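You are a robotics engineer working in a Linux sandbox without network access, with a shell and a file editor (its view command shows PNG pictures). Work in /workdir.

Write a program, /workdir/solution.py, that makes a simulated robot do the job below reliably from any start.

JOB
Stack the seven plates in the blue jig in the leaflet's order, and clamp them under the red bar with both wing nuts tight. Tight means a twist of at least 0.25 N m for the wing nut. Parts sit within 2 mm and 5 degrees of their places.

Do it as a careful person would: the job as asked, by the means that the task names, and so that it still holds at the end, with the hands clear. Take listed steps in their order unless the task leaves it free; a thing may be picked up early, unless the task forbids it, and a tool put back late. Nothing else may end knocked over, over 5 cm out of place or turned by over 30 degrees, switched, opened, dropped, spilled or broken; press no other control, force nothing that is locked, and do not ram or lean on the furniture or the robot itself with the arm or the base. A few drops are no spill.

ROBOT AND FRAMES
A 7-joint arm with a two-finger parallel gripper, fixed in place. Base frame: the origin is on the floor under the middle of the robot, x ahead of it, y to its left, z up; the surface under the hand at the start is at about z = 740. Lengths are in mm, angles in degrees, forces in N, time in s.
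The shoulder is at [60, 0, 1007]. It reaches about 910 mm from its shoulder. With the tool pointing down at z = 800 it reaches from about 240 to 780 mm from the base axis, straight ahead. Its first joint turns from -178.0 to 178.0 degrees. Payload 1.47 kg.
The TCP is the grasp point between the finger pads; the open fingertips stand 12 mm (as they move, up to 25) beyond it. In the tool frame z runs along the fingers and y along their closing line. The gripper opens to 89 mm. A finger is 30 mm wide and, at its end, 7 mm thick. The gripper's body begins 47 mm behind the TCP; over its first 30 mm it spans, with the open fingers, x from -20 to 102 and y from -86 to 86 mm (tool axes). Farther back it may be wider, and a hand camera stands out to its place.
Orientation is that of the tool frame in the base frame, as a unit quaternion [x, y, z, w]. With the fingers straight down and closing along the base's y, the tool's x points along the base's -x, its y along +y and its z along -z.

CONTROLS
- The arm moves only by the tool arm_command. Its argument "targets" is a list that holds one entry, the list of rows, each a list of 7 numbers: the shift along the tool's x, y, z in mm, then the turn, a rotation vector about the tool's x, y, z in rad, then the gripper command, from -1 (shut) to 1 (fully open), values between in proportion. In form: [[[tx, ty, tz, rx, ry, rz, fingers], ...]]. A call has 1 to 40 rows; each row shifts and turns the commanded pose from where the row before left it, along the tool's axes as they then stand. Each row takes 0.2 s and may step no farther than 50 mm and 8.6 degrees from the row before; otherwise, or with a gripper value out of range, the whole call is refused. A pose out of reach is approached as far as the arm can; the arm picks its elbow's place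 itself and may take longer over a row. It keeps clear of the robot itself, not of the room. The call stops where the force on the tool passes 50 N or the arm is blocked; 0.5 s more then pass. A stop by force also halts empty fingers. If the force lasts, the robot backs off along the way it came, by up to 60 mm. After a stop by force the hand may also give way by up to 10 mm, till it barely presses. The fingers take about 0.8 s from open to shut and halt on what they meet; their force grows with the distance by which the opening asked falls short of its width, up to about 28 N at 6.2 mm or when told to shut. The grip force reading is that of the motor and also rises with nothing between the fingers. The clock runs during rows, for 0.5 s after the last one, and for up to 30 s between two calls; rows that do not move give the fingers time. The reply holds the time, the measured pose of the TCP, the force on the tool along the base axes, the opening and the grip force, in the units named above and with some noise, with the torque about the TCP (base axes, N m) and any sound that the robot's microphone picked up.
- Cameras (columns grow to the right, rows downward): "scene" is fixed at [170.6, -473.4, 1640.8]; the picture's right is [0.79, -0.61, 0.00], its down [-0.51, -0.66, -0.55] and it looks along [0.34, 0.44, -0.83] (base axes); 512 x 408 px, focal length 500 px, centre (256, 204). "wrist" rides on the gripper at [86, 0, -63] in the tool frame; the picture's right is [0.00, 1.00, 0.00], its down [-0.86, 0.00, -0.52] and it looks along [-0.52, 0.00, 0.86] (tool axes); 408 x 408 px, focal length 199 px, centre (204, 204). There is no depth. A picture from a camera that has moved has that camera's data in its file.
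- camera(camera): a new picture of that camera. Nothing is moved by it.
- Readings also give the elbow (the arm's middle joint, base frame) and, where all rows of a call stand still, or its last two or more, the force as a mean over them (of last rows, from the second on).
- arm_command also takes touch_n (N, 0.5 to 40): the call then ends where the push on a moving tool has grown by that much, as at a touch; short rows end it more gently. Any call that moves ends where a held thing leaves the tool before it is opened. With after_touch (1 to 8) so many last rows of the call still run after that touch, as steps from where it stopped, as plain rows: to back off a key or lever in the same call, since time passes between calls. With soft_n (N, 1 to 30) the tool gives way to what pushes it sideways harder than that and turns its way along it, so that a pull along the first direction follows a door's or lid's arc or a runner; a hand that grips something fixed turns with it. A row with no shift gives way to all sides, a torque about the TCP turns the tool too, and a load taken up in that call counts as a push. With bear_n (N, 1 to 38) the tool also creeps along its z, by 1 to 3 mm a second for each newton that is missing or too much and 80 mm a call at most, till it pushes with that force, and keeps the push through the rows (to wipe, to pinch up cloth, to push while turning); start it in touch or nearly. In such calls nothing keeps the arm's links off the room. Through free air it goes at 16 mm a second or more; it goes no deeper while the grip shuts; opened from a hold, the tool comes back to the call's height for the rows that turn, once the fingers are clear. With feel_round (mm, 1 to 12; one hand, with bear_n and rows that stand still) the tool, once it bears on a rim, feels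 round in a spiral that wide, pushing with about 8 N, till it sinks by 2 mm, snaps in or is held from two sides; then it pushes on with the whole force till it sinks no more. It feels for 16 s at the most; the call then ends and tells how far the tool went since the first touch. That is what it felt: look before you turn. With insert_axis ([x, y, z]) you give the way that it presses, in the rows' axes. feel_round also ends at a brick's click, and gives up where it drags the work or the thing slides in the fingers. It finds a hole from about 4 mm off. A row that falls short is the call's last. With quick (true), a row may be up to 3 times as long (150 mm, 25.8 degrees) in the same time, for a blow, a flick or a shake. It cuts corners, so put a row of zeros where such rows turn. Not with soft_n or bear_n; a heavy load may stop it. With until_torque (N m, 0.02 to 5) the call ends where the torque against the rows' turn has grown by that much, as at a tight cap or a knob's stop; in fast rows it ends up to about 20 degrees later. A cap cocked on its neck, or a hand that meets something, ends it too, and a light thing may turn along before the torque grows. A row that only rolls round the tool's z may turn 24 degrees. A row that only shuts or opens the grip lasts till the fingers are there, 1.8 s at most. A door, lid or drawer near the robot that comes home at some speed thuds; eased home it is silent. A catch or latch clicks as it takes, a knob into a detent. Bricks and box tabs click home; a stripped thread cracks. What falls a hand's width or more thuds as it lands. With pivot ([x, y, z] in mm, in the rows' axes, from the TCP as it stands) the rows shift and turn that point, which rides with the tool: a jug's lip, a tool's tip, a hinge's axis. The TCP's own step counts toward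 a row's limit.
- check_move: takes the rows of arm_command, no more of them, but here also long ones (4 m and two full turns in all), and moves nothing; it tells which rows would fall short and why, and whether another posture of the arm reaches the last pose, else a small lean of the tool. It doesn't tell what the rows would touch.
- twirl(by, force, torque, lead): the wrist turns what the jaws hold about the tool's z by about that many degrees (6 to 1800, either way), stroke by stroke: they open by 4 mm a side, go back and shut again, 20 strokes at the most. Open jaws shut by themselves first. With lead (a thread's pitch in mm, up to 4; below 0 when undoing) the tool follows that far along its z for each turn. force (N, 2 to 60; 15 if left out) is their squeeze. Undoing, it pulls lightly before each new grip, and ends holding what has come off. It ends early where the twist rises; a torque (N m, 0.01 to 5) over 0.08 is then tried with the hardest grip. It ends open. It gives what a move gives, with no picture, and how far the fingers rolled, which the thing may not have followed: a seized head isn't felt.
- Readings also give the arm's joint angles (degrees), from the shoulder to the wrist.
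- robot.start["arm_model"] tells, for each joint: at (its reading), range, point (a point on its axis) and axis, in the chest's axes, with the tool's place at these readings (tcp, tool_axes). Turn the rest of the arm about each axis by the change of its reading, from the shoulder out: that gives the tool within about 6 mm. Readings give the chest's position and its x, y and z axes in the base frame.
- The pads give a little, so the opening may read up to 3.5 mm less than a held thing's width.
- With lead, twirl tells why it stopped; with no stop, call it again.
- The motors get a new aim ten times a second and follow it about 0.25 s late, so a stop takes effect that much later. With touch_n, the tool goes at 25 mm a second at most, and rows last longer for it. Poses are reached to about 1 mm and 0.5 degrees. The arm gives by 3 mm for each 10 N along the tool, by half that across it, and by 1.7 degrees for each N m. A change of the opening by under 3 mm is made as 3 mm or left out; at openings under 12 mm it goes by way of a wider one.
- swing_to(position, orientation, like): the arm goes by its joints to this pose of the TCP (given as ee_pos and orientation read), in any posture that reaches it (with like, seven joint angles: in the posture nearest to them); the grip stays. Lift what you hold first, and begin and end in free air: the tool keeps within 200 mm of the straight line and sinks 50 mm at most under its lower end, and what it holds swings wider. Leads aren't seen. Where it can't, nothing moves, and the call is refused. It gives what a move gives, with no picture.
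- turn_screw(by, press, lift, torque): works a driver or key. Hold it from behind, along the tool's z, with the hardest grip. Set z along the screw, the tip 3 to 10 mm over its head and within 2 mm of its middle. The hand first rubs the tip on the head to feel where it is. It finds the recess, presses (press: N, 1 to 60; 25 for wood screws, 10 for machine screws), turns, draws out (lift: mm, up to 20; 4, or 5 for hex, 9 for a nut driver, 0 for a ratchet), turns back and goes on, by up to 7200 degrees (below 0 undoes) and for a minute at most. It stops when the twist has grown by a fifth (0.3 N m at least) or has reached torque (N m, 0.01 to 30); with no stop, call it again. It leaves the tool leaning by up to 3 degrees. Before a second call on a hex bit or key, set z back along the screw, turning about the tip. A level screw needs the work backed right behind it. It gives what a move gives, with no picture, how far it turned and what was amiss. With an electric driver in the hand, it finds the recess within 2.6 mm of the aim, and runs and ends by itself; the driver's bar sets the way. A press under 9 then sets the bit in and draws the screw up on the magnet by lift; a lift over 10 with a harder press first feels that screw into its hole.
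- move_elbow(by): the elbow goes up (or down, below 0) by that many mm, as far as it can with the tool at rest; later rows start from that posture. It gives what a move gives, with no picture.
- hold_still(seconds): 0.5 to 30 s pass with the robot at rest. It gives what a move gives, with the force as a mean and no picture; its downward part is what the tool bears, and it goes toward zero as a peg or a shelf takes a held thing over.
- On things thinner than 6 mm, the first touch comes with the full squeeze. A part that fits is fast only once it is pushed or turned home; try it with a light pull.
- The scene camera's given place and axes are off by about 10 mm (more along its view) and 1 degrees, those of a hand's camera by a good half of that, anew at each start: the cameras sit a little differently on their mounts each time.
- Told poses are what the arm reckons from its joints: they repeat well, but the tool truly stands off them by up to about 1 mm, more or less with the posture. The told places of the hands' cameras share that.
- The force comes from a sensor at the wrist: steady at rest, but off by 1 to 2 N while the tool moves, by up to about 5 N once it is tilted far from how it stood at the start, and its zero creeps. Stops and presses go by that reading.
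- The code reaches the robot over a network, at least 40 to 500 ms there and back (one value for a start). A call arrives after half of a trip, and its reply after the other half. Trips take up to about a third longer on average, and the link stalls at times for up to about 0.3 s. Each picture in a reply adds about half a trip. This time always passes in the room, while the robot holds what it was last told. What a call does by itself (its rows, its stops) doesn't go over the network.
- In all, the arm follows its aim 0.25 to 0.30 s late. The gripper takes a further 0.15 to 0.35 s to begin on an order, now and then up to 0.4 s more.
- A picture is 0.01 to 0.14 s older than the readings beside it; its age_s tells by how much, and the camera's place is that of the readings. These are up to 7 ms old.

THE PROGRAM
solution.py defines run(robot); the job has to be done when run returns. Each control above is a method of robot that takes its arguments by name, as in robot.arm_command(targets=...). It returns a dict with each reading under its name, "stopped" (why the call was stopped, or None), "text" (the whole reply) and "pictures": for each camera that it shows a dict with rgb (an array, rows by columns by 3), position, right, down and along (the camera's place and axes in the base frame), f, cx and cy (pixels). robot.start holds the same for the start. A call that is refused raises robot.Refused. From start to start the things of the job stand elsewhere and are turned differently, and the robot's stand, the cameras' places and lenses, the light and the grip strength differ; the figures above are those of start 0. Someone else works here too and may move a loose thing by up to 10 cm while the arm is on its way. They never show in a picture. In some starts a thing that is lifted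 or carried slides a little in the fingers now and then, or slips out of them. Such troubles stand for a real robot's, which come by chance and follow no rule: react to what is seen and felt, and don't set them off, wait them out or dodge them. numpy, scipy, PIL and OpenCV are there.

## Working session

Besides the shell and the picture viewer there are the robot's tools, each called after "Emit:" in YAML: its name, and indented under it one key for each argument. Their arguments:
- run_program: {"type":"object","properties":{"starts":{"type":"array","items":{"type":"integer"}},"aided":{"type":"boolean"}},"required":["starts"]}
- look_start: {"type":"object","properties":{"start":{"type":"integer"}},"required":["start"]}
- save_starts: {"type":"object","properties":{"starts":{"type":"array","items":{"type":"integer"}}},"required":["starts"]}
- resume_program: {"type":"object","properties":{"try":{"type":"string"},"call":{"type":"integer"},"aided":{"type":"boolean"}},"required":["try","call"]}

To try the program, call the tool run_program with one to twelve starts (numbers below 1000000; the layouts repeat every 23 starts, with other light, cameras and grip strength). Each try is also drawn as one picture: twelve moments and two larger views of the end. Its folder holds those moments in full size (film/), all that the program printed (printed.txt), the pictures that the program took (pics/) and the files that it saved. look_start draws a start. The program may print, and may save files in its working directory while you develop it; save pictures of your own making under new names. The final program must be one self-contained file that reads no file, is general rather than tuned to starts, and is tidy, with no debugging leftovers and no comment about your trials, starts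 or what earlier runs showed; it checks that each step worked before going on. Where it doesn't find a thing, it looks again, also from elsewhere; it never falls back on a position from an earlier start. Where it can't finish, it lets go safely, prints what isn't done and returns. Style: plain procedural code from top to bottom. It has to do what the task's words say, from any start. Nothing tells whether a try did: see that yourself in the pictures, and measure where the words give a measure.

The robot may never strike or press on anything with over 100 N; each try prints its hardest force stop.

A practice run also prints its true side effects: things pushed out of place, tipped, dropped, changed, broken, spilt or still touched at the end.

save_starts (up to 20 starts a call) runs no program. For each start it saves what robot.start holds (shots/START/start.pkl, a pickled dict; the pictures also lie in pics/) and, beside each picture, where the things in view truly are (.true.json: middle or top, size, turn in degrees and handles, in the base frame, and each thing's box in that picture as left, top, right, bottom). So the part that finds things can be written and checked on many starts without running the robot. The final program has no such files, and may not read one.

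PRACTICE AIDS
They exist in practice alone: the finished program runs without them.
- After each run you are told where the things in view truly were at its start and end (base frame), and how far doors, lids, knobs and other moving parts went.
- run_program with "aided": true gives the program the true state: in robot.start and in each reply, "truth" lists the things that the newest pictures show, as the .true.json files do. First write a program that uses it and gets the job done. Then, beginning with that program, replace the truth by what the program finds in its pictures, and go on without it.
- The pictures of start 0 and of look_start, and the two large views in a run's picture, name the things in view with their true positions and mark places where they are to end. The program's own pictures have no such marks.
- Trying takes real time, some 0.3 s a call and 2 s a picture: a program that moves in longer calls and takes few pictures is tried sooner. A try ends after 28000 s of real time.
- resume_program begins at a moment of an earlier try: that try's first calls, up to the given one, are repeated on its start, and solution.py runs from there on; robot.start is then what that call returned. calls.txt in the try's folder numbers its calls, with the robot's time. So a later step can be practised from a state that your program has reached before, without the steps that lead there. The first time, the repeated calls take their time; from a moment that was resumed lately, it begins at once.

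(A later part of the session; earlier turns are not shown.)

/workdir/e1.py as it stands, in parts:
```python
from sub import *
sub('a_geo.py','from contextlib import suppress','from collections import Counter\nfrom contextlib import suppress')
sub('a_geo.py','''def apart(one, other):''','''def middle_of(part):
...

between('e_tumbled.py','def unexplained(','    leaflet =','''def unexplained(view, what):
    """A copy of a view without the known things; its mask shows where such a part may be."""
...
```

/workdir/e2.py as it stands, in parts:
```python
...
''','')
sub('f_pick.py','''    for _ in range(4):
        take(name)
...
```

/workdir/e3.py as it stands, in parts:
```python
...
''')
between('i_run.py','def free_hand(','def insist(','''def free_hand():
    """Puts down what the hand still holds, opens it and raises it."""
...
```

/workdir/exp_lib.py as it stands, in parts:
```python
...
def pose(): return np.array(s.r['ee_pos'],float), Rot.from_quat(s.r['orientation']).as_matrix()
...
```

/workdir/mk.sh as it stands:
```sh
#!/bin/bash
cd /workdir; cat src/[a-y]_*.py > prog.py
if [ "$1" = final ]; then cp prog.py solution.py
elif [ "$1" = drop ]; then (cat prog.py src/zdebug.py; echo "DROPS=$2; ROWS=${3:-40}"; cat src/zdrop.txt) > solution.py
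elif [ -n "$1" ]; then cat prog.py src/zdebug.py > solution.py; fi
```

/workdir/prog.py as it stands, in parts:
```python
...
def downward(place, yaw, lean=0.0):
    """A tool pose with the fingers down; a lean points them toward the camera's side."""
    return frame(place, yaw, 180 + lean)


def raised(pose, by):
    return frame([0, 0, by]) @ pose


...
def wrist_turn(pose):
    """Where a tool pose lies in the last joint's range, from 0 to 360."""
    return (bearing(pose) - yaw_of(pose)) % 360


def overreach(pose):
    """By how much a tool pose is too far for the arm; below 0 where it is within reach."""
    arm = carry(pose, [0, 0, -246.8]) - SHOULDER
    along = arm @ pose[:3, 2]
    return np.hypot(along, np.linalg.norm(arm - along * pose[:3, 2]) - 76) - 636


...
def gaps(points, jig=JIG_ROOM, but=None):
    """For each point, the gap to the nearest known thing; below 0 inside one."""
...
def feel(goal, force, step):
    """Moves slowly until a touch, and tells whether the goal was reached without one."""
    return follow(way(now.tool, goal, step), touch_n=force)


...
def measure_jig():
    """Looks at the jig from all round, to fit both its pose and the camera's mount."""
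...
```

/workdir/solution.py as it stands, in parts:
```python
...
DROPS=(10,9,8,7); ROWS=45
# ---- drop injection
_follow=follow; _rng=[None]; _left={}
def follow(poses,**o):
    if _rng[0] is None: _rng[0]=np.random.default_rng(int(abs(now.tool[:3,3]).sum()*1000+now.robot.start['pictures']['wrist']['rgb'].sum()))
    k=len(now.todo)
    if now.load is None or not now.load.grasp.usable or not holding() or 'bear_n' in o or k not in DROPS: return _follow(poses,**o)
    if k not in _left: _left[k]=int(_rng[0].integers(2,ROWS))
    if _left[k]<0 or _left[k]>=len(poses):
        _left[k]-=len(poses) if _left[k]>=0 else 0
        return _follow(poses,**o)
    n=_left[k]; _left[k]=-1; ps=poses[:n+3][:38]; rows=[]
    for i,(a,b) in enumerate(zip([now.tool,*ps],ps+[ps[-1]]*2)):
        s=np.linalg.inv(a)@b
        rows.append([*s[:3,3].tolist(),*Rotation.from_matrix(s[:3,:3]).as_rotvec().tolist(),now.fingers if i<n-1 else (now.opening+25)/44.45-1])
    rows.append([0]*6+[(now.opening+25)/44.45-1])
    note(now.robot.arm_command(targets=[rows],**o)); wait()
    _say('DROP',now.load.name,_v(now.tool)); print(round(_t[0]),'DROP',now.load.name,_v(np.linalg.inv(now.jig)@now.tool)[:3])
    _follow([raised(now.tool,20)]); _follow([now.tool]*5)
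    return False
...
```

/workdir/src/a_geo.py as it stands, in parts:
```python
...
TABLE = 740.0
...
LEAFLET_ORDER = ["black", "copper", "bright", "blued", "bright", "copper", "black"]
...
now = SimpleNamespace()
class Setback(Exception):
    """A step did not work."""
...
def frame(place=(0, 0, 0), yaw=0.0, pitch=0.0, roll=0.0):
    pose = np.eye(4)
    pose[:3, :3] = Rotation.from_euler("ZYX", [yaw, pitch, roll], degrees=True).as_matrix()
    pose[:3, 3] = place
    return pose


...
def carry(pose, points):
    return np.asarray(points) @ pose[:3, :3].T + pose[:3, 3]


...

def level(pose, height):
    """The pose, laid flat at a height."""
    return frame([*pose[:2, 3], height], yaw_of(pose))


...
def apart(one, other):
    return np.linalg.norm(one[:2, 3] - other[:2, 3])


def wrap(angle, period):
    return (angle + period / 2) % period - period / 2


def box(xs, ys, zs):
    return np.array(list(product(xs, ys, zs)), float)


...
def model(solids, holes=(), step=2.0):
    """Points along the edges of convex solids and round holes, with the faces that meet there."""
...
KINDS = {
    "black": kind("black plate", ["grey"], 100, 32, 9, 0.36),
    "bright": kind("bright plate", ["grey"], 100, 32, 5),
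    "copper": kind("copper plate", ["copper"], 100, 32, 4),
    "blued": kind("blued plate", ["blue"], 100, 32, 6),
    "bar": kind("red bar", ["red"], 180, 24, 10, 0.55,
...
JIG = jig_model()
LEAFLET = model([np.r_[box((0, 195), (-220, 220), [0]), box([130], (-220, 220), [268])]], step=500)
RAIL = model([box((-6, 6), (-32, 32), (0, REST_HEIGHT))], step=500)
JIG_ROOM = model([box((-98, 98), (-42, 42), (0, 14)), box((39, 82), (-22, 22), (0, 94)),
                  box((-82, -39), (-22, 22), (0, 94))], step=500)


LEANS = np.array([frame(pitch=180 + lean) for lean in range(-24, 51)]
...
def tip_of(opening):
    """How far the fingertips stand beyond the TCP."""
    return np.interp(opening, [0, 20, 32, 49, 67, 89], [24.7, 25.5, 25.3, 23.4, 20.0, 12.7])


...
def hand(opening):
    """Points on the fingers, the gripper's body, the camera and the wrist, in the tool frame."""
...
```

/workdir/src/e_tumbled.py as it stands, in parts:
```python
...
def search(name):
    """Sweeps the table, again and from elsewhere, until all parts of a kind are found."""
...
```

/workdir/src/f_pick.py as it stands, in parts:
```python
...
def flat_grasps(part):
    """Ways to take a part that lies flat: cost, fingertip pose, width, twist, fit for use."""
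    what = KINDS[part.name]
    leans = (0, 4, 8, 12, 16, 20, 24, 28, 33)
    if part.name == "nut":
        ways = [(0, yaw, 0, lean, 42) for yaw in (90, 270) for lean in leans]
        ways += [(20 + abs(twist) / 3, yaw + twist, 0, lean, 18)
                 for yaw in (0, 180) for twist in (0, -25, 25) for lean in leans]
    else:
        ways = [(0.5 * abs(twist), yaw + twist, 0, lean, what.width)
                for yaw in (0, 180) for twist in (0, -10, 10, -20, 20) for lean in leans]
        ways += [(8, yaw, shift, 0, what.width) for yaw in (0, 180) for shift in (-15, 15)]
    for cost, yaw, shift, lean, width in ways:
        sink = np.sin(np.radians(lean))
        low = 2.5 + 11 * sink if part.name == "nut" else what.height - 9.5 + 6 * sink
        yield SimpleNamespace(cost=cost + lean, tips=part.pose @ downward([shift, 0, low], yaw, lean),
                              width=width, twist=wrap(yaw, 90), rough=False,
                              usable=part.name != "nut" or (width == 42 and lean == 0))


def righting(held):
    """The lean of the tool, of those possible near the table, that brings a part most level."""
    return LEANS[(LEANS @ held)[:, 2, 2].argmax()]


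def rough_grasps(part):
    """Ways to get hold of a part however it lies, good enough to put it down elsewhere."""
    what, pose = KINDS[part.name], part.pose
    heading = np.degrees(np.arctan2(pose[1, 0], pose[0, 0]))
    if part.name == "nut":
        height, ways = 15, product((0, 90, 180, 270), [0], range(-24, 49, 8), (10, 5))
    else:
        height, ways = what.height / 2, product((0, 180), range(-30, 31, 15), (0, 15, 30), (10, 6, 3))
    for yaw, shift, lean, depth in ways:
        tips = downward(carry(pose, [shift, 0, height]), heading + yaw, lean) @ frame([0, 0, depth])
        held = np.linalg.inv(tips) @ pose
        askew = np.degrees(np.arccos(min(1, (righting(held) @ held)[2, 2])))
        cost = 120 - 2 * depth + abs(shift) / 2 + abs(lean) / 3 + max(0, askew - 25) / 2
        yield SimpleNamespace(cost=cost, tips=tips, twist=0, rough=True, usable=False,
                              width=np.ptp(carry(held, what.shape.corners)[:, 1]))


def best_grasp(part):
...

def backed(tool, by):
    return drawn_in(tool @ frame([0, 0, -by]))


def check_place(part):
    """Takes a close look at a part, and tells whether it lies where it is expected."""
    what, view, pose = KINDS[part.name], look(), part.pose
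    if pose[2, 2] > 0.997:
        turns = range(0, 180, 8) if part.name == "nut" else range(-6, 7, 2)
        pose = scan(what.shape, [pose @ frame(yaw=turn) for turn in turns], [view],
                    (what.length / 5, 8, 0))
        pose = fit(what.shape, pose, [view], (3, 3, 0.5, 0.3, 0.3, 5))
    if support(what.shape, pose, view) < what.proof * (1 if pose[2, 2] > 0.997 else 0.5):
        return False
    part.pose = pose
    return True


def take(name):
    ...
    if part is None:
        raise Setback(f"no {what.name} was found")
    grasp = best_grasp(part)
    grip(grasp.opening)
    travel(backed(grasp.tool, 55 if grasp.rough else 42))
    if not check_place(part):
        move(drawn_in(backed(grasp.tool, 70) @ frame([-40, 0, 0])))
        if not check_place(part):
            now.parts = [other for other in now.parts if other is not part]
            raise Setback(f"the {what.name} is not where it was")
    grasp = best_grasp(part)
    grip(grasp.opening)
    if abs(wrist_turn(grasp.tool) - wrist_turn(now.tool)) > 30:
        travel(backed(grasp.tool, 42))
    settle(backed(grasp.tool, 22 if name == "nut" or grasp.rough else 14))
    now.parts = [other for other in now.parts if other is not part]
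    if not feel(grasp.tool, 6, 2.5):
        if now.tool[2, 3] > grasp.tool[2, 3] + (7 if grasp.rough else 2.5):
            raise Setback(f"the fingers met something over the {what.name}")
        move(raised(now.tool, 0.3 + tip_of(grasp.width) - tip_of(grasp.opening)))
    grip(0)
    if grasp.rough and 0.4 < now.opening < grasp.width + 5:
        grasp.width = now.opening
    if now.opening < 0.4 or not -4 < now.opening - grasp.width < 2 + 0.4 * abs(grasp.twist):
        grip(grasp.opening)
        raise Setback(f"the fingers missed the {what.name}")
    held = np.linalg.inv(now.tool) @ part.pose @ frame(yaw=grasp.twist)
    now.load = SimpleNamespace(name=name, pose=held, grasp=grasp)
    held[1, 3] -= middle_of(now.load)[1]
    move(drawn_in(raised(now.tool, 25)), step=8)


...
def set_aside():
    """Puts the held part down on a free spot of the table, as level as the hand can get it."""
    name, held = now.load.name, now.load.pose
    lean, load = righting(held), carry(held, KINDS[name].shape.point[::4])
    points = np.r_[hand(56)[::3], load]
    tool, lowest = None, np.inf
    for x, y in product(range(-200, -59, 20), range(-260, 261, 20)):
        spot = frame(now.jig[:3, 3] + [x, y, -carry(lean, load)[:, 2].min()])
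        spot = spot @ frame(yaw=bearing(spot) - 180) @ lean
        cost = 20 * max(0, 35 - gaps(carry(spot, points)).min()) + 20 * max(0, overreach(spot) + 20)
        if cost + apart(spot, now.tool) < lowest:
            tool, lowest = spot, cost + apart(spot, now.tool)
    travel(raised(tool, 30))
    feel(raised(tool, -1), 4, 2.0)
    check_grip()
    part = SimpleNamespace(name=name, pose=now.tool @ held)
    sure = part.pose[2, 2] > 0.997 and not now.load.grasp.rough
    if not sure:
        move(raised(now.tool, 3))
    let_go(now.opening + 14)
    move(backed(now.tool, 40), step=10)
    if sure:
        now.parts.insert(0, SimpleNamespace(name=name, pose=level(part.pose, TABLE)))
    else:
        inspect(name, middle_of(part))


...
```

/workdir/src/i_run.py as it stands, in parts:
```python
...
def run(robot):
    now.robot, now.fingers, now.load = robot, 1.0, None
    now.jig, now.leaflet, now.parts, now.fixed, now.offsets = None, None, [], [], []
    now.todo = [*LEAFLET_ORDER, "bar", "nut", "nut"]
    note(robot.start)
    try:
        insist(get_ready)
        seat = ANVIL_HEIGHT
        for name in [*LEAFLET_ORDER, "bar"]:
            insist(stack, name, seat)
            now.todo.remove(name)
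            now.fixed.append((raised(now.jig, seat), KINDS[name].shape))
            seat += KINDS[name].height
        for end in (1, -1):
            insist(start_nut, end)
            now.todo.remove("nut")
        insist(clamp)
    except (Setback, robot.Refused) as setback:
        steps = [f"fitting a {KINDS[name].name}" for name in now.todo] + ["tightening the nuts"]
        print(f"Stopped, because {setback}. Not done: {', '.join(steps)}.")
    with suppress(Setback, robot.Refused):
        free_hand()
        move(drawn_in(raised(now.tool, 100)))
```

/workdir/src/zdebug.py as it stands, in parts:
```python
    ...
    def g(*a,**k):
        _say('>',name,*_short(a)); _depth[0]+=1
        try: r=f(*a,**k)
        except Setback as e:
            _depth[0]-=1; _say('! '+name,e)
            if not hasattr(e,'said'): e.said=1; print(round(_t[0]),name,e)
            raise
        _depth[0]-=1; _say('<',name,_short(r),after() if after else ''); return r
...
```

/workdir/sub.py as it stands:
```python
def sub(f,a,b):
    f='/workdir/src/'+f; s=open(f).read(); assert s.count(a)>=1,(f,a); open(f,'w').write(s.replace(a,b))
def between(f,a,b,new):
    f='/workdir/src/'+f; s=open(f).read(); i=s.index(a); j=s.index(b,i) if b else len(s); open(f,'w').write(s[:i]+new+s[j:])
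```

View /workdir/v/a.png

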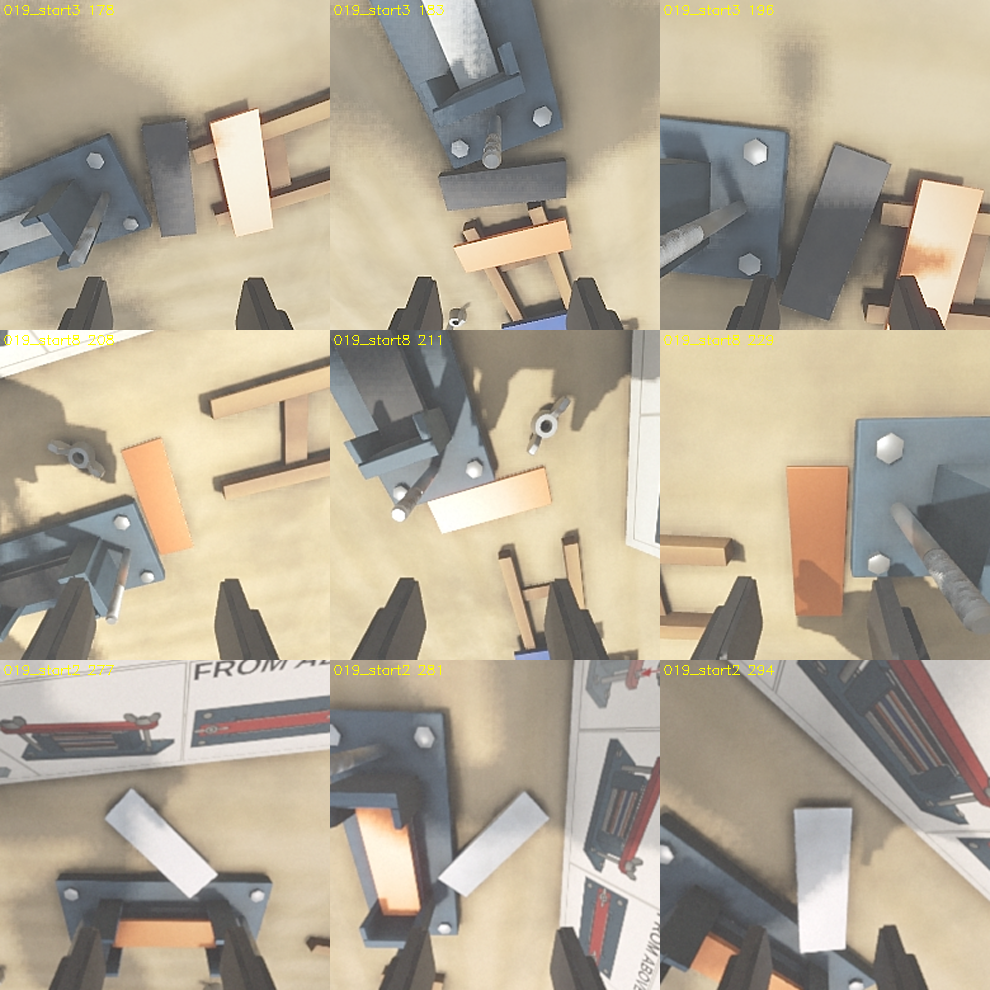

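```bash
cd /workdir; cat > e4.py <<'E'
from sub import *
between('a_geo.py','JIG_ROOM =','LEANS','''JIG_ROOM = model([box((-98, 98), (-42, 42), (0, 14)),
                  *(box((end * 39, end * 82), (-22, 22), (0, 94)) for end in (1, -1)),
                  *(box((end * 76, end * 92), (-36, 36), (0, 20)) for end in (1, -1))], step=500)
''')
sub('a_geo.py','step=500)\nLEANS','step=500)\nLEANS') if 0 else None
sub('f_pick.py','''                              width=width, twist=wrap(yaw, 90), rough=False,
''','''                              width=width, opening=min(width + 18, 56), twist=wrap(yaw, 90),
                              rough=False,
''')
between('f_pick.py','''    if part.name == "nut":
        height, ways''','def backed(','''    if part.name == "nut":
        height, yaws, shifts, leans = 15, range(0, 360, 45), [0], range(-24, 49, 8)
    else:
        height, yaws, shifts, leans = what.height / 2, (0, 180), range(-48, 49, 12), (0, 15, 30)
    for yaw, shift, lean, depth, slack in product(yaws, shifts, leans, (10, 6, 3), (18, 10)):
        tips = downward(carry(pose, [shift, 0, height]), heading + yaw, lean) @ frame([0, 0, depth])
        held = np.linalg.inv(tips) @ pose
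        width = np.ptp(carry(held, what.shape.corners)[:, 1])
        askew = np.degrees(np.arccos(min(1, (righting(held) @ held)[2, 2])))
        cost = 140 - 3 * depth - slack + abs(shift) / 2 + abs(lean) / 3 + max(0, askew - 25) / 2
        yield SimpleNamespace(cost=cost, tips=tips, width=width, opening=round(width + slack),
                              twist=0, rough=True, usable=False)


def best_grasp(part):
    """The grasp that is within reach, keeps clear of other things and costs least."""
    grasps = [*rough_grasps(part), *(flat_grasps(part) if is_flat(part.pose) else [])]
    best, lowest = None, np.inf
    for grasp in sorted(grasps, key=lambda grasp: grasp.cost):
        if grasp.cost > lowest:
            break
        edge = carry(grasp.tips, box((-11, 11), (-grasp.width / 2, grasp.width / 2), [0]))
        tool = raised(grasp.tips, max(0, TABLE + 0.3 - edge[:, 2].min()))
        grasp.tool = tool = tool @ frame([0, 0, -tip_of(grasp.width)])
        if overreach(tool) < 0 and 15 < wrist_turn(tool) < 345:
            points = carry(tool, hand(grasp.opening))
            gap = min(gaps(points, but=part).min(), points[:, 2].min() - TABLE + 4)
            cost = grasp.cost + 8 * max(0, 4 - gap) + 40 * max(0, 1 - gap)
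            cost += abs(wrist_turn(tool) - 180) / 90
            cost += 60 * sum(apart(tool, failed) < 10 for failed in now.failed)
            if cost < lowest:
                best, lowest = grasp, cost
    if best is None:
        raise Setback(f"the {KINDS[part.name].name} is out of reach")
    return best


''')
sub('a_geo.py','''def level(pose''','''def is_flat(pose):
    return pose[2, 2] > np.cos(np.radians(4.5))


def level(pose''')
sub('f_pick.py','    if pose[2, 2] > 0.997:','    if is_flat(pose):')
sub('f_pick.py','(1 if pose[2, 2] > 0.997 else 0.5)','(1 if is_flat(pose) else 0.5)')
sub('f_pick.py','part.pose[2, 2] > 0.997 and','is_flat(part.pose) and')
sub('e_tumbled.py','if pose[2, 2] > 0.997:','if is_flat(pose):')
sub('f_pick.py','''    now.parts = [other for other in now.parts if other is not part]
    if not feel(''','''    now.parts = [other for other in now.parts if other is not part]
    now.failed.append(grasp.tool)
    if not feel(''')
sub('f_pick.py','''    held = np.linalg.inv(now.tool) @ part.pose @ frame(yaw=grasp.twist)
''','''    now.failed = []
    held = np.linalg.inv(now.tool) @ part.pose @ frame(yaw=grasp.twist)
''')
sub('i_run.py','''    now.jig, now.leaflet, now.parts, now.fixed, now.offsets = None, None, [], [], []
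''','''    now.jig, now.leaflet = None, None
    now.parts, now.fixed, now.failed, now.offsets = [], [], [], []
''')
E
python3 e4.py; ./mk.sh; cat > t31.py <<'E'
from tl import *
import re,glob,time
def fl(s): return [float(x) for x in re.findall(r'-?\d+\.\d+',s)]
seen=set()
for f in sorted(glob.glob('runs/01[689]_start*/log.txt')):
    s=int(re.search(r'start(\d+)',f).group(1))%23
    if s in seen: continue
    L=open(f).read(); j=fl(re.search(r'< measure_jig.*',L).group(0)); t=re.search(r'< take_stock True(.*)',L)
    if not t: continue
    seen.add(s); t=t.group(1); l=fl(t); now.jig=frame(j[:3],j[3]); now.leaflet=frame(l[:3],l[3]); now.failed=[]
    now.parts=[SimpleNamespace(name=n,pose=frame(fl(p)[:3],fl(p)[3])) for n,p in re.findall(r"'(\w+)', \[(.*?)\]",t)]
    now.parts.sort(key=lambda p:apart(p.pose,now.jig))
    now.fixed=[(p.pose@frame([x,0,-14]),RAIL) for p in now.parts for x in (-30,30) if abs(p.pose[2,3]-754)<4]
    out=[]; t0=time.process_time()
    for n in [*LEAFLET_ORDER,'bar','nut','nut']:
        p=next(p for p in now.parts if p.name==n); g=best_grasp(p); gap=gaps(carry(g.tool,hand(g.opening)),but=p).min()
        if gap<3.5 or g.rough or g.cost>0: out.append(f'{n} c{g.cost:.0f} g{gap:.1f}'+' ROUGH'*g.rough)
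        now.parts=[q for q in now.parts if q is not p]
    print(s,f'{time.process_time()-t0:.1f}s',' | '.join(out))
E
python3 t31.py
```

```text
2 0.2s bright c4 g6.6
4 0.2s 
5 0.2s 
6 0.2s black c4 g6.7 | copper c4 g9.2 | blued c4 g7.5 | bar c8 g9.5
7 0.2s blued c4 g7.5 | bar c8 g9.1
9 0.2s blued c8 g6.6 | bar c24 g8.8
10 0.2s nut c8 g5.8
11 0.2s bright c4 g9.2 | blued c8 g6.5 | bar c20 g8.9
12 0.2s nut c28 g10.8
13 0.2s nut c16 g7.3
14 0.2s 
15 0.2s bright c4 g6.5 | bar c12 g9.1
19 0.2s nut c28 g7.3
20 0.2s bright c12 g7.0 | bar c12 g9.1 | nut c4 g6.6 | nut c24 g24.2
21 0.2s blued c4 g7.5 | bar c20 g8.9
22 0.2s bar c4 g9.4
3 0.2s bright c16 g6.5 | copper c8 g5.7 | bar c8 g9.3
8 0.2s black c8 g6.5 | blued c16 g6.8 | bar c24 g8.7
0 0.2s bright c12 g7.6
1 0.2s blued c12 g6.5 | bright c8 g6.5 | bar c24 g8.9 | nut c8 g3.5 | nut c8 g4.1
```

```bash
cd /workdir; python3 - <<'E'
s=open('src/zdrop.txt').read()
s=s.replace("n=_left[k]; _left[k]=-1;","n=_left[k]; _count[k]+=1; _left[k]=-1 if _count[k]>=TIMES else int(_rng[0].integers(2,ROWS));")
s=s.replace("_left={}","_left={}; _count=Counter()")
s+='''
def insist(step,*a,_insist=insist):
    if len(now.todo)<min(DROPS): raise Setback('test over')
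    return _insist(step,*a)
import builtins
def print(*a): builtins.print(*[x[:60] if isinstance(x,str) and x.startswith('Stopped') else x for x in a])
'''
open('src/zdrop.txt','w').write(s)
s=open('mk.sh').read().replace('ROWS=${3:-40}"','ROWS=${3:-40}; TIMES=${4:-1}"'); open('mk.sh','w').write(s)
E
./mk.sh drop "(3,2,1)" 42 2
```

```text
(no output)
```

Emit:
run_program:
  starts: [12,13,14,15,16,17,18,19]

```text
start 12: the program crashed; ended at 0 s after 0 calls; force stops 0; side effects: none; picture: runs/020_start12/film.png
truly, at the start (base frame, mm): thick black plate middle [608.0, 138.0, 758.0], turned -2.0 degrees; copper plate middle [537.0, -289.0, 756.0], turned -36.0 degrees; bright plate middle [612.0, 257.0, 756.0], turned -2.0 degrees; blued plate middle [466.0, -386.0, 757.0], turned -36.0 degrees; bright plate middle [605.0, 78.0, 756.0], turned -2.0 degrees; copper plate middle [610.0, 197.0, 756.0], turned -2.0 degrees; thick black plate middle [502.0, -337.0, 758.0], turned -36.0 degrees; clamp bar middle [431.0, -434.0, 759.0], turned -36.0 degrees; wing nut middle [517.0, -25.0, 750.0], turned 174.0 degrees; wing nut middle [702.0, 70.0, 750.0], turned -45.0 degrees; plate rest middle [484.0, -362.0, 747.0], turned -126.0 degrees
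truly, at the end (base frame, mm): thick black plate middle [608.0, 138.0, 758.0], turned -2.0 degrees; copper plate middle [537.0, -289.0, 756.0], turned -36.0 degrees; bright plate middle [612.0, 257.0, 756.0], turned -2.0 degrees; blued plate middle [466.0, -386.0, 757.0], turned -36.0 degrees; bright plate middle [605.0, 78.0, 756.0], turned -2.0 degrees; copper plate middle [610.0, 197.0, 756.0], turned -2.0 degrees; thick black plate middle [502.0, -337.0, 758.0], turned -36.0 degrees; clamp bar middle [431.0, -434.0, 759.0], turned -36.0 degrees; wing nut middle [517.0, -25.0, 750.0], turned 174.0 degrees; wing nut middle [702.0, 70.0, 750.0], turned -45.0 degrees; plate rest middle [484.0, -362.0, 747.0], turned -126.0 degrees
Traceback (most recent call last):
  File "solution.py", line 1353, in run
    try: _run(robot)
         ~~~~^^^^^^^
  File "solution.py", line 1284, in run
    note(robot.start)
    ~~~~^^^^^^^^^^^^^
  File "solution.py", line 1332, in note
    finally: _say('.',_calls[0]-1,_v(now.tool),'F',reply['contact_force'],'T',reply['ft_torque'],'o',reply['opening'],'j3',round(now.joints[2]),'j7',round(now.joints[6]),(reply.get('stopped') or '')[:90],*[k[:12]+':'+str(v)[:110] for k,v in reply.items() if k not in _KNOWN and 'joints allow' not in k])
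             ~~~~^^^^^^^^^^^^^^^^^^^^^^^^^^^^^^^^^^^^^^^^^^^^^^^^^^^^^^^^^^^^^^^^^^^^^^^^^^^^^^^^^^^^^^^^^^^^^^^^^^^^^^^^^^^^^^^^^^^^^^^^^^^^^^^^^^^^^^^^^^^^^^^^^^^^^^^^^^^^^^^^^^^^^^^^^^^^^^^^^^^^^^^^^^^^^^^^^^^^^^^^^^^^^^^^^^^^^^^^^^^^^^^^^^^^^^^^^^^^^^^^^^^^^^^^^^^^^^^^^^^^^^^^^^^^^^^^^^^^^^^^^^^^^^
  File "solution.py", line 1309, in _say
    def _say(*a): print(f'{_t[0]:7.1f}','  '*_depth[0],*a,file=_log,flush=True)
                  ~~~~~^^^^^^^^^^^^^^^^^^^^^^^^^^^^^^^^^^^^^^^^^^^^^^^^^^^^^^^^
TypeError: print() got an unexpected keyword argument 'file'

During handling of the above exception, another exception occurred:

Traceback (most recent call last):
  File "solution.py", line 1354, in run
    except Exception: _say(_tb.format_exc()); print(_tb.format_exc()[-600:])
                      ~~~~^^^^^^^^^^^^^^^^^^
  File "solution.py", line 1309, in _say
    def _say(*a): print(f'{_t[0]:7.1f}','  '*_depth[0],*a,file=_log,flush=True)
                  ~~~~~^^^^^^^^^^^^^^^^^^^^^^^^^^^^^^^^^^^^^^^^^^^^^^^^^^^^^^^^
TypeError: print() got an unexpected keyword argument 'file'

start 13: the program crashed; ended at 0 s after 0 calls; force stops 0; side effects: none; picture: runs/020_start13/film.png
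truly, at the start (base frame, mm): thick black plate middle [591.0, 226.0, 758.0], turned 27.0 degrees; copper plate middle [575.0, -244.0, 756.0], turned -7.0 degrees; bright plate middle [537.0, 333.0, 756.0], turned 27.0 degrees; blued plate middle [560.0, -363.0, 757.0], turned -7.0 degrees; bright plate middle [618.0, 172.0, 756.0], turned 27.0 degrees; copper plate middle [564.0, 279.0, 756.0], turned 27.0 degrees; thick black plate middle [568.0, -304.0, 758.0], turned -7.0 degrees; clamp bar middle [553.0, -423.0, 759.0], turned -7.0 degrees; wing nut middle [645.0, 97.0, 750.0], turned -7.0 degrees; wing nut middle [508.0, -90.0, 750.0], turned 89.0 degrees; plate rest middle [564.0, -334.0, 747.0], turned -97.0 degrees
truly, at the end (base frame, mm): thick black plate middle [591.0, 226.0, 758.0], turned 27.0 degrees; copper plate middle [575.0, -244.0, 756.0], turned -7.0 degrees; bright plate middle [537.0, 333.0, 756.0], turned 27.0 degrees; blued plate middle [560.0, -363.0, 757.0], turned -7.0 degrees; bright plate middle [618.0, 172.0, 756.0], turned 27.0 degrees; copper plate middle [564.0, 279.0, 756.0], turned 27.0 degrees; thick black plate middle [568.0, -304.0, 758.0], turned -7.0 degrees; clamp bar middle [553.0, -423.0, 759.0], turned -7.0 degrees; wing nut middle [645.0, 97.0, 750.0], turned -7.0 degrees; wing nut middle [508.0, -90.0, 750.0], turned 89.0 degrees; plate rest middle [564.0, -334.0, 747.0], turned -97.0 degrees
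Traceback (most recent call last):
  File "solution.py", line 1353, in run
    try: _run(robot)
         ~~~~^^^^^^^
  File "solution.py", line 1284, in run
    note(robot.start)
    ~~~~^^^^^^^^^^^^^
  File "solution.py", line 1332, in note
    finally: _say('.',_calls[0]-1,_v(now.tool),'F',reply['contact_force'],'T',reply['ft_torque'],'o',reply['opening'],'j3',round(now.joints[2]),'j7',round(now.joints[6]),(reply.get('stopped') or '')[:90],*[k[:12]+':'+str(v)[:110] for k,v in reply.items() if k not in _KNOWN and 'joints allow' not in k])
             ~~~~^^^^^^^^^^^^^^^^^^^^^^^^^^^^^^^^^^^^^^^^^^^^^^^^^^^^^^^^^^^^^^^^^^^^^^^^^^^^^^^^^^^^^^^^^^^^^^^^^^^^^^^^^^^^^^^^^^^^^^^^^^^^^^^^^^^^^^^^^^^^^^^^^^^^^^^^^^^^^^^^^^^^^^^^^^^^^^^^^^^^^^^^^^^^^^^^^^^^^^^^^^^^^^^^^^^^^^^^^^^^^^^^^^^^^^^^^^^^^^^^^^^^^^^^^^^^^^^^^^^^^^^^^^^^^^^^^^^^^^^^^^^^^^
  File "solution.py", line 1309, in _say
    def _say(*a): print(f'{_t[0]:7.1f}','  '*_depth[0],*a,file=_log,flush=True)
                  ~~~~~^^^^^^^^^^^^^^^^^^^^^^^^^^^^^^^^^^^^^^^^^^^^^^^^^^^^^^^^
TypeError: print() got an unexpected keyword argument 'file'

During handling of the above exception, another exception occurred:

Traceback (most recent call last):
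  File "solution.py", line 1354, in run
    except Exception: _say(_tb.format_exc()); print(_tb.format_exc()[-600:])
                      ~~~~^^^^^^^^^^^^^^^^^^
  File "solution.py", line 1309, in _say
    def _say(*a): print(f'{_t[0]:7.1f}','  '*_depth[0],*a,file=_log,flush=True)
                  ~~~~~^^^^^^^^^^^^^^^^^^^^^^^^^^^^^^^^^^^^^^^^^^^^^^^^^^^^^^^^
TypeError: print() got an unexpected keyword argument 'file'

start 14: the program crashed; ended at 0 s after 0 calls; force stops 0; side effects: none; picture: runs/020_start14/film.png
truly, at the start (base frame, mm): thick black plate middle [594.0, 206.0, 758.0], turned 6.0 degrees; copper plate middle [502.0, -241.0, 756.0], turned 24.0 degrees; bright plate middle [581.0, 325.0, 756.0], turned 6.0 degrees; blued plate middle [550.0, -351.0, 757.0], turned 24.0 degrees; bright plate middle [601.0, 146.0, 756.0], turned 6.0 degrees; copper plate middle [588.0, 266.0, 756.0], turned 6.0 degrees; thick black plate middle [526.0, -296.0, 758.0], turned 24.0 degrees; clamp bar middle [574.0, -406.0, 759.0], turned 24.0 degrees; wing nut middle [411.0, 30.0, 750.0], turned 91.0 degrees; wing nut middle [502.0, 9.0, 750.0], turned 64.0 degrees; plate rest middle [591.0, 236.0, 747.0], turned -84.0 degrees
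truly, at the end (base frame, mm): thick black plate middle [594.0, 206.0, 758.0], turned 6.0 degrees; copper plate middle [502.0, -241.0, 756.0], turned 24.0 degrees; bright plate middle [581.0, 325.0, 756.0], turned 6.0 degrees; blued plate middle [550.0, -351.0, 757.0], turned 24.0 degrees; bright plate middle [601.0, 146.0, 756.0], turned 6.0 degrees; copper plate middle [588.0, 266.0, 756.0], turned 6.0 degrees; thick black plate middle [526.0, -296.0, 758.0], turned 24.0 degrees; clamp bar middle [574.0, -406.0, 759.0], turned 24.0 degrees; wing nut middle [411.0, 30.0, 750.0], turned 91.0 degrees; wing nut middle [502.0, 9.0, 750.0], turned 64.0 degrees; plate rest middle [591.0, 236.0, 747.0], turned -84.0 degrees
Traceback (most recent call last):
  File "solution.py", line 1353, in run
    try: _run(robot)
         ~~~~^^^^^^^
  File "solution.py", line 1284, in run
    note(robot.start)
    ~~~~^^^^^^^^^^^^^
  File "solution.py", line 1332, in note
    finally: _say('.',_calls[0]-1,_v(now.tool),'F',reply['contact_force'],'T',reply['ft_torque'],'o',reply['opening'],'j3',round(now.joints[2]),'j7',round(now.joints[6]),(reply.get('stopped') or '')[:90],*[k[:12]+':'+str(v)[:110] for k,v in reply.items() if k not in _KNOWN and 'joints allow' not in k])
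             ~~~~^^^^^^^^^^^^^^^^^^^^^^^^^^^^^^^^^^^^^^^^^^^^^^^^^^^^^^^^^^^^^^^^^^^^^^^^^^^^^^^^^^^^^^^^^^^^^^^^^^^^^^^^^^^^^^^^^^^^^^^^^^^^^^^^^^^^^^^^^^^^^^^^^^^^^^^^^^^^^^^^^^^^^^^^^^^^^^^^^^^^^^^^^^^^^^^^^^^^^^^^^^^^^^^^^^^^^^^^^^^^^^^^^^^^^^^^^^^^^^^^^^^^^^^^^^^^^^^^^^^^^^^^^^^^^^^^^^^^^^^^^^^^^^
  File "solution.py", line 1309, in _say
    def _say(*a): print(f'{_t[0]:7.1f}','  '*_depth[0],*a,file=_log,flush=True)
                  ~~~~~^^^^^^^^^^^^^^^^^^^^^^^^^^^^^^^^^^^^^^^^^^^^^^^^^^^^^^^^
TypeError: print() got an unexpected keyword argument 'file'

During handling of the above exception, another exception occurred:

Traceback (most recent call last):
  File "solution.py", line 1354, in run
    except Exception: _say(_tb.format_exc()); print(_tb.format_exc()[-600:])
                      ~~~~^^^^^^^^^^^^^^^^^^
  File "solution.py", line 1309, in _say
    def _say(*a): print(f'{_t[0]:7.1f}','  '*_depth[0],*a,file=_log,flush=True)
                  ~~~~~^^^^^^^^^^^^^^^^^^^^^^^^^^^^^^^^^^^^^^^^^^^^^^^^^^^^^^^^
TypeError: print() got an unexpected keyword argument 'file'

start 15: the program crashed; ended at 0 s after 0 calls; force stops 0; side effects: none; picture: runs/020_start15/film.png
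truly, at the start (base frame, mm): thick black plate middle [667.0, 233.0, 758.0], turned -12.0 degrees; copper plate middle [613.0, -211.0, 756.0], turned 26.0 degrees; bright plate middle [692.0, 350.0, 756.0], turned -12.0 degrees; blued plate middle [666.0, -319.0, 757.0], turned 26.0 degrees; bright plate middle [655.0, 174.0, 756.0], turned -12.0 degrees; copper plate middle [680.0, 292.0, 756.0], turned -12.0 degrees; thick black plate middle [639.0, -265.0, 758.0], turned 26.0 degrees; clamp bar middle [692.0, -372.0, 759.0], turned 26.0 degrees; wing nut middle [488.0, 388.0, 750.0], turned -114.0 degrees; wing nut middle [541.0, 125.0, 750.0], turned -103.0 degrees
truly, at the end (base frame, mm): thick black plate middle [667.0, 233.0, 758.0], turned -12.0 degrees; copper plate middle [613.0, -211.0, 756.0], turned 26.0 degrees; bright plate middle [692.0, 350.0, 756.0], turned -12.0 degrees; blued plate middle [666.0, -319.0, 757.0], turned 26.0 degrees; bright plate middle [655.0, 174.0, 756.0], turned -12.0 degrees; copper plate middle [680.0, 292.0, 756.0], turned -12.0 degrees; thick black plate middle [639.0, -265.0, 758.0], turned 26.0 degrees; clamp bar middle [692.0, -372.0, 759.0], turned 26.0 degrees; wing nut middle [488.0, 388.0, 750.0], turned -114.0 degrees; wing nut middle [541.0, 125.0, 750.0], turned -103.0 degrees
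Traceback (most recent call last):
  File "solution.py", line 1353, in run
    try: _run(robot)
         ~~~~^^^^^^^
  File "solution.py", line 1284, in run
    note(robot.start)
    ~~~~^^^^^^^^^^^^^
  File "solution.py", line 1332, in note
    finally: _say('.',_calls[0]-1,_v(now.tool),'F',reply['contact_force'],'T',reply['ft_torque'],'o',reply['opening'],'j3',round(now.joints[2]),'j7',round(now.joints[6]),(reply.get('stopped') or '')[:90],*[k[:12]+':'+str(v)[:110] for k,v in reply.items() if k not in _KNOWN and 'joints allow' not in k])
             ~~~~^^^^^^^^^^^^^^^^^^^^^^^^^^^^^^^^^^^^^^^^^^^^^^^^^^^^^^^^^^^^^^^^^^^^^^^^^^^^^^^^^^^^^^^^^^^^^^^^^^^^^^^^^^^^^^^^^^^^^^^^^^^^^^^^^^^^^^^^^^^^^^^^^^^^^^^^^^^^^^^^^^^^^^^^^^^^^^^^^^^^^^^^^^^^^^^^^^^^^^^^^^^^^^^^^^^^^^^^^^^^^^^^^^^^^^^^^^^^^^^^^^^^^^^^^^^^^^^^^^^^^^^^^^^^^^^^^^^^^^^^^^^^^^
  File "solution.py", line 1309, in _say
    def _say(*a): print(f'{_t[0]:7.1f}','  '*_depth[0],*a,file=_log,flush=True)
                  ~~~~~^^^^^^^^^^^^^^^^^^^^^^^^^^^^^^^^^^^^^^^^^^^^^^^^^^^^^^^^
TypeError: print() got an unexpected keyword argument 'file'

During handling of the above exception, another exception occurred:

Traceback (most recent call last):
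  File "solution.py", line 1354, in run
    except Exception: _say(_tb.format_exc()); print(_tb.format_exc()[-600:])
                      ~~~~^^^^^^^^^^^^^^^^^^
  File "solution.py", line 1309, in _say
    def _say(*a): print(f'{_t[0]:7.1f}','  '*_depth[0],*a,file=_log,flush=True)
                  ~~~~~^^^^^^^^^^^^^^^^^^^^^^^^^^^^^^^^^^^^^^^^^^^^^^^^^^^^^^^^
TypeError: print() got an unexpected keyword argument 'file'

start 16: the program crashed; ended at 0 s after 0 calls; force stops 0; side effects: none; picture: runs/020_start16/film.png
truly, at the start (base frame, mm): thick black plate middle [502.0, 79.0, 758.0], turned -28.0 degrees; copper plate middle [679.0, -285.0, 756.0], turned 16.0 degrees; bright plate middle [558.0, 185.0, 756.0], turned -28.0 degrees; blued plate middle [712.0, -401.0, 757.0], turned 16.0 degrees; bright plate middle [474.0, 26.0, 756.0], turned -28.0 degrees; copper plate middle [530.0, 132.0, 756.0], turned -28.0 degrees; thick black plate middle [696.0, -343.0, 758.0], turned 16.0 degrees; clamp bar middle [728.0, -459.0, 759.0], turned 16.0 degrees; wing nut middle [425.0, -322.0, 750.0], turned -160.0 degrees; wing nut middle [465.0, -134.0, 750.0], turned 180.0 degrees; plate rest middle [516.0, 105.0, 747.0], turned -118.0 degrees
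truly, at the end (base frame, mm): thick black plate middle [502.0, 79.0, 758.0], turned -28.0 degrees; copper plate middle [679.0, -285.0, 756.0], turned 16.0 degrees; bright plate middle [558.0, 185.0, 756.0], turned -28.0 degrees; blued plate middle [712.0, -401.0, 757.0], turned 16.0 degrees; bright plate middle [474.0, 26.0, 756.0], turned -28.0 degrees; copper plate middle [530.0, 132.0, 756.0], turned -28.0 degrees; thick black plate middle [696.0, -343.0, 758.0], turned 16.0 degrees; clamp bar middle [728.0, -459.0, 759.0], turned 16.0 degrees; wing nut middle [425.0, -322.0, 750.0], turned -160.0 degrees; wing nut middle [465.0, -134.0, 750.0], turned 180.0 degrees; plate rest middle [516.0, 105.0, 747.0], turned -118.0 degrees
Traceback (most recent call last):
  File "solution.py", line 1353, in run
    try: _run(robot)
         ~~~~^^^^^^^
  File "solution.py", line 1284, in run
    note(robot.start)
    ~~~~^^^^^^^^^^^^^
  File "solution.py", line 1332, in note
    finally: _say('.',_calls[0]-1,_v(now.tool),'F',reply['contact_force'],'T',reply['ft_torque'],'o',reply['opening'],'j3',round(now.joints[2]),'j7',round(now.joints[6]),(reply.get('stopped') or '')[:90],*[k[:12]+':'+str(v)[:110] for k,v in reply.items() if k not in _KNOWN and 'joints allow' not in k])
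             ~~~~^^^^^^^^^^^^^^^^^^^^^^^^^^^^^^^^^^^^^^^^^^^^^^^^^^^^^^^^^^^^^^^^^^^^^^^^^^^^^^^^^^^^^^^^^^^^^^^^^^^^^^^^^^^^^^^^^^^^^^^^^^^^^^^^^^^^^^^^^^^^^^^^^^^^^^^^^^^^^^^^^^^^^^^^^^^^^^^^^^^^^^^^^^^^^^^^^^^^^^^^^^^^^^^^^^^^^^^^^^^^^^^^^^^^^^^^^^^^^^^^^^^^^^^^^^^^^^^^^^^^^^^^^^^^^^^^^^^^^^^^^^^^^^
  File "solution.py", line 1309, in _say
    def _say(*a): print(f'{_t[0]:7.1f}','  '*_depth[0],*a,file=_log,flush=True)
                  ~~~~~^^^^^^^^^^^^^^^^^^^^^^^^^^^^^^^^^^^^^^^^^^^^^^^^^^^^^^^^
TypeError: print() got an unexpected keyword argument 'file'

During handling of the above exception, another exception occurred:

Traceback (most recent call last):
  File "solution.py", line 1354, in run
    except Exception: _say(_tb.format_exc()); print(_tb.format_exc()[-600:])
                      ~~~~^^^^^^^^^^^^^^^^^^
  File "solution.py", line 1309, in _say
    def _say(*a): print(f'{_t[0]:7.1f}','  '*_depth[0],*a,file=_log,flush=True)
                  ~~~~~^^^^^^^^^^^^^^^^^^^^^^^^^^^^^^^^^^^^^^^^^^^^^^^^^^^^^^^^
TypeError: print() got an unexpected keyword argument 'file'

start 17: the program crashed; ended at 0 s after 0 calls; force stops 0; side effects: none; picture: runs/020_start17/film.png
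truly, at the start (base frame, mm): thick black plate middle [663.0, 183.0, 758.0], turned 34.0 degrees; copper plate middle [632.0, -290.0, 756.0], turned -10.0 degrees; bright plate middle [596.0, 282.0, 756.0], turned 34.0 degrees; blued plate middle [611.0, -408.0, 757.0], turned -10.0 degrees; bright plate middle [696.0, 133.0, 756.0], turned 34.0 degrees; copper plate middle [630.0, 232.0, 756.0], turned 34.0 degrees; thick black plate middle [622.0, -349.0, 758.0], turned -10.0 degrees; clamp bar middle [600.0, -467.0, 759.0], turned -10.0 degrees; wing nut middle [608.0, -30.0, 750.0], turned 28.0 degrees; wing nut middle [807.0, -75.0, 750.0], turned -143.0 degrees
truly, at the end (base frame, mm): thick black plate middle [663.0, 183.0, 758.0], turned 34.0 degrees; copper plate middle [632.0, -290.0, 756.0], turned -10.0 degrees; bright plate middle [596.0, 282.0, 756.0], turned 34.0 degrees; blued plate middle [611.0, -408.0, 757.0], turned -10.0 degrees; bright plate middle [696.0, 133.0, 756.0], turned 34.0 degrees; copper plate middle [630.0, 232.0, 756.0], turned 34.0 degrees; thick black plate middle [622.0, -349.0, 758.0], turned -10.0 degrees; clamp bar middle [600.0, -467.0, 759.0], turned -10.0 degrees; wing nut middle [608.0, -30.0, 750.0], turned 28.0 degrees; wing nut middle [807.0, -75.0, 750.0], turned -143.0 degrees
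Traceback (most recent call last):
  File "solution.py", line 1353, in run
    try: _run(robot)
         ~~~~^^^^^^^
  File "solution.py", line 1284, in run
    note(robot.start)
    ~~~~^^^^^^^^^^^^^
  File "solution.py", line 1332, in note
    finally: _say('.',_calls[0]-1,_v(now.tool),'F',reply['contact_force'],'T',reply['ft_torque'],'o',reply['opening'],'j3',round(now.joints[2]),'j7',round(now.joints[6]),(reply.get('stopped') or '')[:90],*[k[:12]+':'+str(v)[:110] for k,v in reply.items() if k not in _KNOWN and 'joints allow' not in k])
             ~~~~^^^^^^^^^^^^^^^^^^^^^^^^^^^^^^^^^^^^^^^^^^^^^^^^^^^^^^^^^^^^^^^^^^^^^^^^^^^^^^^^^^^^^^^^^^^^^^^^^^^^^^^^^^^^^^^^^^^^^^^^^^^^^^^^^^^^^^^^^^^^^^^^^^^^^^^^^^^^^^^^^^^^^^^^^^^^^^^^^^^^^^^^^^^^^^^^^^^^^^^^^^^^^^^^^^^^^^^^^^^^^^^^^^^^^^^^^^^^^^^^^^^^^^^^^^^^^^^^^^^^^^^^^^^^^^^^^^^^^^^^^^^^^^
  File "solution.py", line 1309, in _say
    def _say(*a): print(f'{_t[0]:7.1f}','  '*_depth[0],*a,file=_log,flush=True)
                  ~~~~~^^^^^^^^^^^^^^^^^^^^^^^^^^^^^^^^^^^^^^^^^^^^^^^^^^^^^^^^
TypeError: print() got an unexpected keyword argument 'file'

During handling of the above exception, another exception occurred:

Traceback (most recent call last):
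  File "solution.py", line 1354, in run
    except Exception: _say(_tb.format_exc()); print(_tb.format_exc()[-600:])
                      ~~~~^^^^^^^^^^^^^^^^^^
  File "solution.py", line 1309, in _say
    def _say(*a): print(f'{_t[0]:7.1f}','  '*_depth[0],*a,file=_log,flush=True)
                  ~~~~~^^^^^^^^^^^^^^^^^^^^^^^^^^^^^^^^^^^^^^^^^^^^^^^^^^^^^^^^
TypeError: print() got an unexpected keyword argument 'file'

start 18: the program crashed; ended at 0 s after 0 calls; force stops 0; side effects: none; picture: runs/020_start18/film.png
truly, at the start (base frame, mm): thick black plate middle [704.0, 122.0, 758.0], turned 29.0 degrees; copper plate middle [580.0, -302.0, 756.0], turned 32.0 degrees; bright plate middle [646.0, 228.0, 756.0], turned 29.0 degrees; blued plate middle [645.0, -404.0, 757.0], turned 32.0 degrees; bright plate middle [732.0, 70.0, 756.0], turned 29.0 degrees; copper plate middle [675.0, 175.0, 756.0], turned 29.0 degrees; thick black plate middle [612.0, -353.0, 758.0], turned 32.0 degrees; clamp bar middle [677.0, -454.0, 759.0], turned 32.0 degrees; wing nut middle [444.0, -87.0, 750.0], turned 35.0 degrees; wing nut middle [469.0, -150.0, 750.0], turned 157.0 degrees
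truly, at the end (base frame, mm): thick black plate middle [704.0, 122.0, 758.0], turned 29.0 degrees; copper plate middle [580.0, -302.0, 756.0], turned 32.0 degrees; bright plate middle [646.0, 228.0, 756.0], turned 29.0 degrees; blued plate middle [645.0, -404.0, 757.0], turned 32.0 degrees; bright plate middle [732.0, 70.0, 756.0], turned 29.0 degrees; copper plate middle [675.0, 175.0, 756.0], turned 29.0 degrees; thick black plate middle [612.0, -353.0, 758.0], turned 32.0 degrees; clamp bar middle [677.0, -454.0, 759.0], turned 32.0 degrees; wing nut middle [444.0, -87.0, 750.0], turned 35.0 degrees; wing nut middle [469.0, -150.0, 750.0], turned 157.0 degrees
Traceback (most recent call last):
  File "solution.py", line 1353, in run
    try: _run(robot)
         ~~~~^^^^^^^
  File "solution.py", line 1284, in run
    note(robot.start)
    ~~~~^^^^^^^^^^^^^
  File "solution.py", line 1332, in note
    finally: _say('.',_calls[0]-1,_v(now.tool),'F',reply['contact_force'],'T',reply['ft_torque'],'o',reply['opening'],'j3',round(now.joints[2]),'j7',round(now.joints[6]),(reply.get('stopped') or '')[:90],*[k[:12]+':'+str(v)[:110] for k,v in reply.items() if k not in _KNOWN and 'joints allow' not in k])
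             ~~~~^^^^^^^^^^^^^^^^^^^^^^^^^^^^^^^^^^^^^^^^^^^^^^^^^^^^^^^^^^^^^^^^^^^^^^^^^^^^^^^^^^^^^^^^^^^^^^^^^^^^^^^^^^^^^^^^^^^^^^^^^^^^^^^^^^^^^^^^^^^^^^^^^^^^^^^^^^^^^^^^^^^^^^^^^^^^^^^^^^^^^^^^^^^^^^^^^^^^^^^^^^^^^^^^^^^^^^^^^^^^^^^^^^^^^^^^^^^^^^^^^^^^^^^^^^^^^^^^^^^^^^^^^^^^^^^^^^^^^^^^^^^^^^
  File "solution.py", line 1309, in _say
    def _say(*a): print(f'{_t[0]:7.1f}','  '*_depth[0],*a,file=_log,flush=True)
                  ~~~~~^^^^^^^^^^^^^^^^^^^^^^^^^^^^^^^^^^^^^^^^^^^^^^^^^^^^^^^^
TypeError: print() got an unexpected keyword argument 'file'

During handling of the above exception, another exception occurred:

Traceback (most recent call last):
  File "solution.py", line 1354, in run
    except Exception: _say(_tb.format_exc()); print(_tb.format_exc()[-600:])
                      ~~~~^^^^^^^^^^^^^^^^^^
  File "solution.py", line 1309, in _say
    def _say(*a): print(f'{_t[0]:7.1f}','  '*_depth[0],*a,file=_log,flush=True)
                  ~~~~~^^^^^^^^^^^^^^^^^^^^^^^^^^^^^^^^^^^^^^^^^^^^^^^^^^^^^^^^
TypeError: print() got an unexpected keyword argument 'file'

start 19: the program crashed; ended at 0 s after 0 calls; force stops 0; side effects: none; picture: runs/020_start19/film.png
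truly, at the start (base frame, mm): thick black plate middle [534.0, 171.0, 758.0], turned -30.0 degrees; copper plate middle [522.0, -195.0, 756.0], turned 19.0 degrees; bright plate middle [595.0, 275.0, 756.0], turned -30.0 degrees; blued plate middle [562.0, -308.0, 757.0], turned 19.0 degrees; bright plate middle [504.0, 119.0, 756.0], turned -30.0 degrees; copper plate middle [564.0, 223.0, 756.0], turned -30.0 degrees; thick black plate middle [542.0, -251.0, 758.0], turned 19.0 degrees; clamp bar middle [582.0, -365.0, 759.0], turned 19.0 degrees; wing nut middle [678.0, -78.0, 750.0], turned -42.0 degrees; wing nut middle [562.0, -479.0, 750.0], turned 111.0 degrees; plate rest middle [549.0, 197.0, 747.0], turned -120.0 degrees
truly, at the end (base frame, mm): thick black plate middle [534.0, 171.0, 758.0], turned -30.0 degrees; copper plate middle [522.0, -195.0, 756.0], turned 19.0 degrees; bright plate middle [595.0, 275.0, 756.0], turned -30.0 degrees; blued plate middle [562.0, -308.0, 757.0], turned 19.0 degrees; bright plate middle [504.0, 119.0, 756.0], turned -30.0 degrees; copper plate middle [564.0, 223.0, 756.0], turned -30.0 degrees; thick black plate middle [542.0, -251.0, 758.0], turned 19.0 degrees; clamp bar middle [582.0, -365.0, 759.0], turned 19.0 degrees; wing nut middle [678.0, -78.0, 750.0], turned -42.0 degrees; wing nut middle [562.0, -479.0, 750.0], turned 111.0 degrees; plate rest middle [549.0, 197.0, 747.0], turned -120.0 degrees
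Traceback (most recent call last):
  File "solution.py", line 1353, in run
    try: _run(robot)
         ~~~~^^^^^^^
  File "solution.py", line 1284, in run
    note(robot.start)
    ~~~~^^^^^^^^^^^^^
  File "solution.py", line 1332, in note
    finally: _say('.',_calls[0]-1,_v(now.tool),'F',reply['contact_force'],'T',reply['ft_torque'],'o',reply['opening'],'j3',round(now.joints[2]),'j7',round(now.joints[6]),(reply.get('stopped') or '')[:90],*[k[:12]+':'+str(v)[:110] for k,v in reply.items() if k not in _KNOWN and 'joints allow' not in k])
             ~~~~^^^^^^^^^^^^^^^^^^^^^^^^^^^^^^^^^^^^^^^^^^^^^^^^^^^^^^^^^^^^^^^^^^^^^^^^^^^^^^^^^^^^^^^^^^^^^^^^^^^^^^^^^^^^^^^^^^^^^^^^^^^^^^^^^^^^^^^^^^^^^^^^^^^^^^^^^^^^^^^^^^^^^^^^^^^^^^^^^^^^^^^^^^^^^^^^^^^^^^^^^^^^^^^^^^^^^^^^^^^^^^^^^^^^^^^^^^^^^^^^^^^^^^^^^^^^^^^^^^^^^^^^^^^^^^^^^^^^^^^^^^^^^^
  File "solution.py", line 1309, in _say
    def _say(*a): print(f'{_t[0]:7.1f}','  '*_depth[0],*a,file=_log,flush=True)
                  ~~~~~^^^^^^^^^^^^^^^^^^^^^^^^^^^^^^^^^^^^^^^^^^^^^^^^^^^^^^^^
TypeError: print() got an unexpected keyword argument 'file'

During handling of the above exception, another exception occurred:

Traceback (most recent call last):
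  File "solution.py", line 1354, in run
    except Exception: _say(_tb.format_exc()); print(_tb.format_exc()[-600:])
                      ~~~~^^^^^^^^^^^^^^^^^^
  File "solution.py", line 1309, in _say
    def _say(*a): print(f'{_t[0]:7.1f}','  '*_depth[0],*a,file=_log,flush=True)
                  ~~~~~^^^^^^^^^^^^^^^^^^^^^^^^^^^^^^^^^^^^^^^^^^^^^^^^^^^^^^^^
TypeError: print() got an unexpected keyword argument 'file'
```

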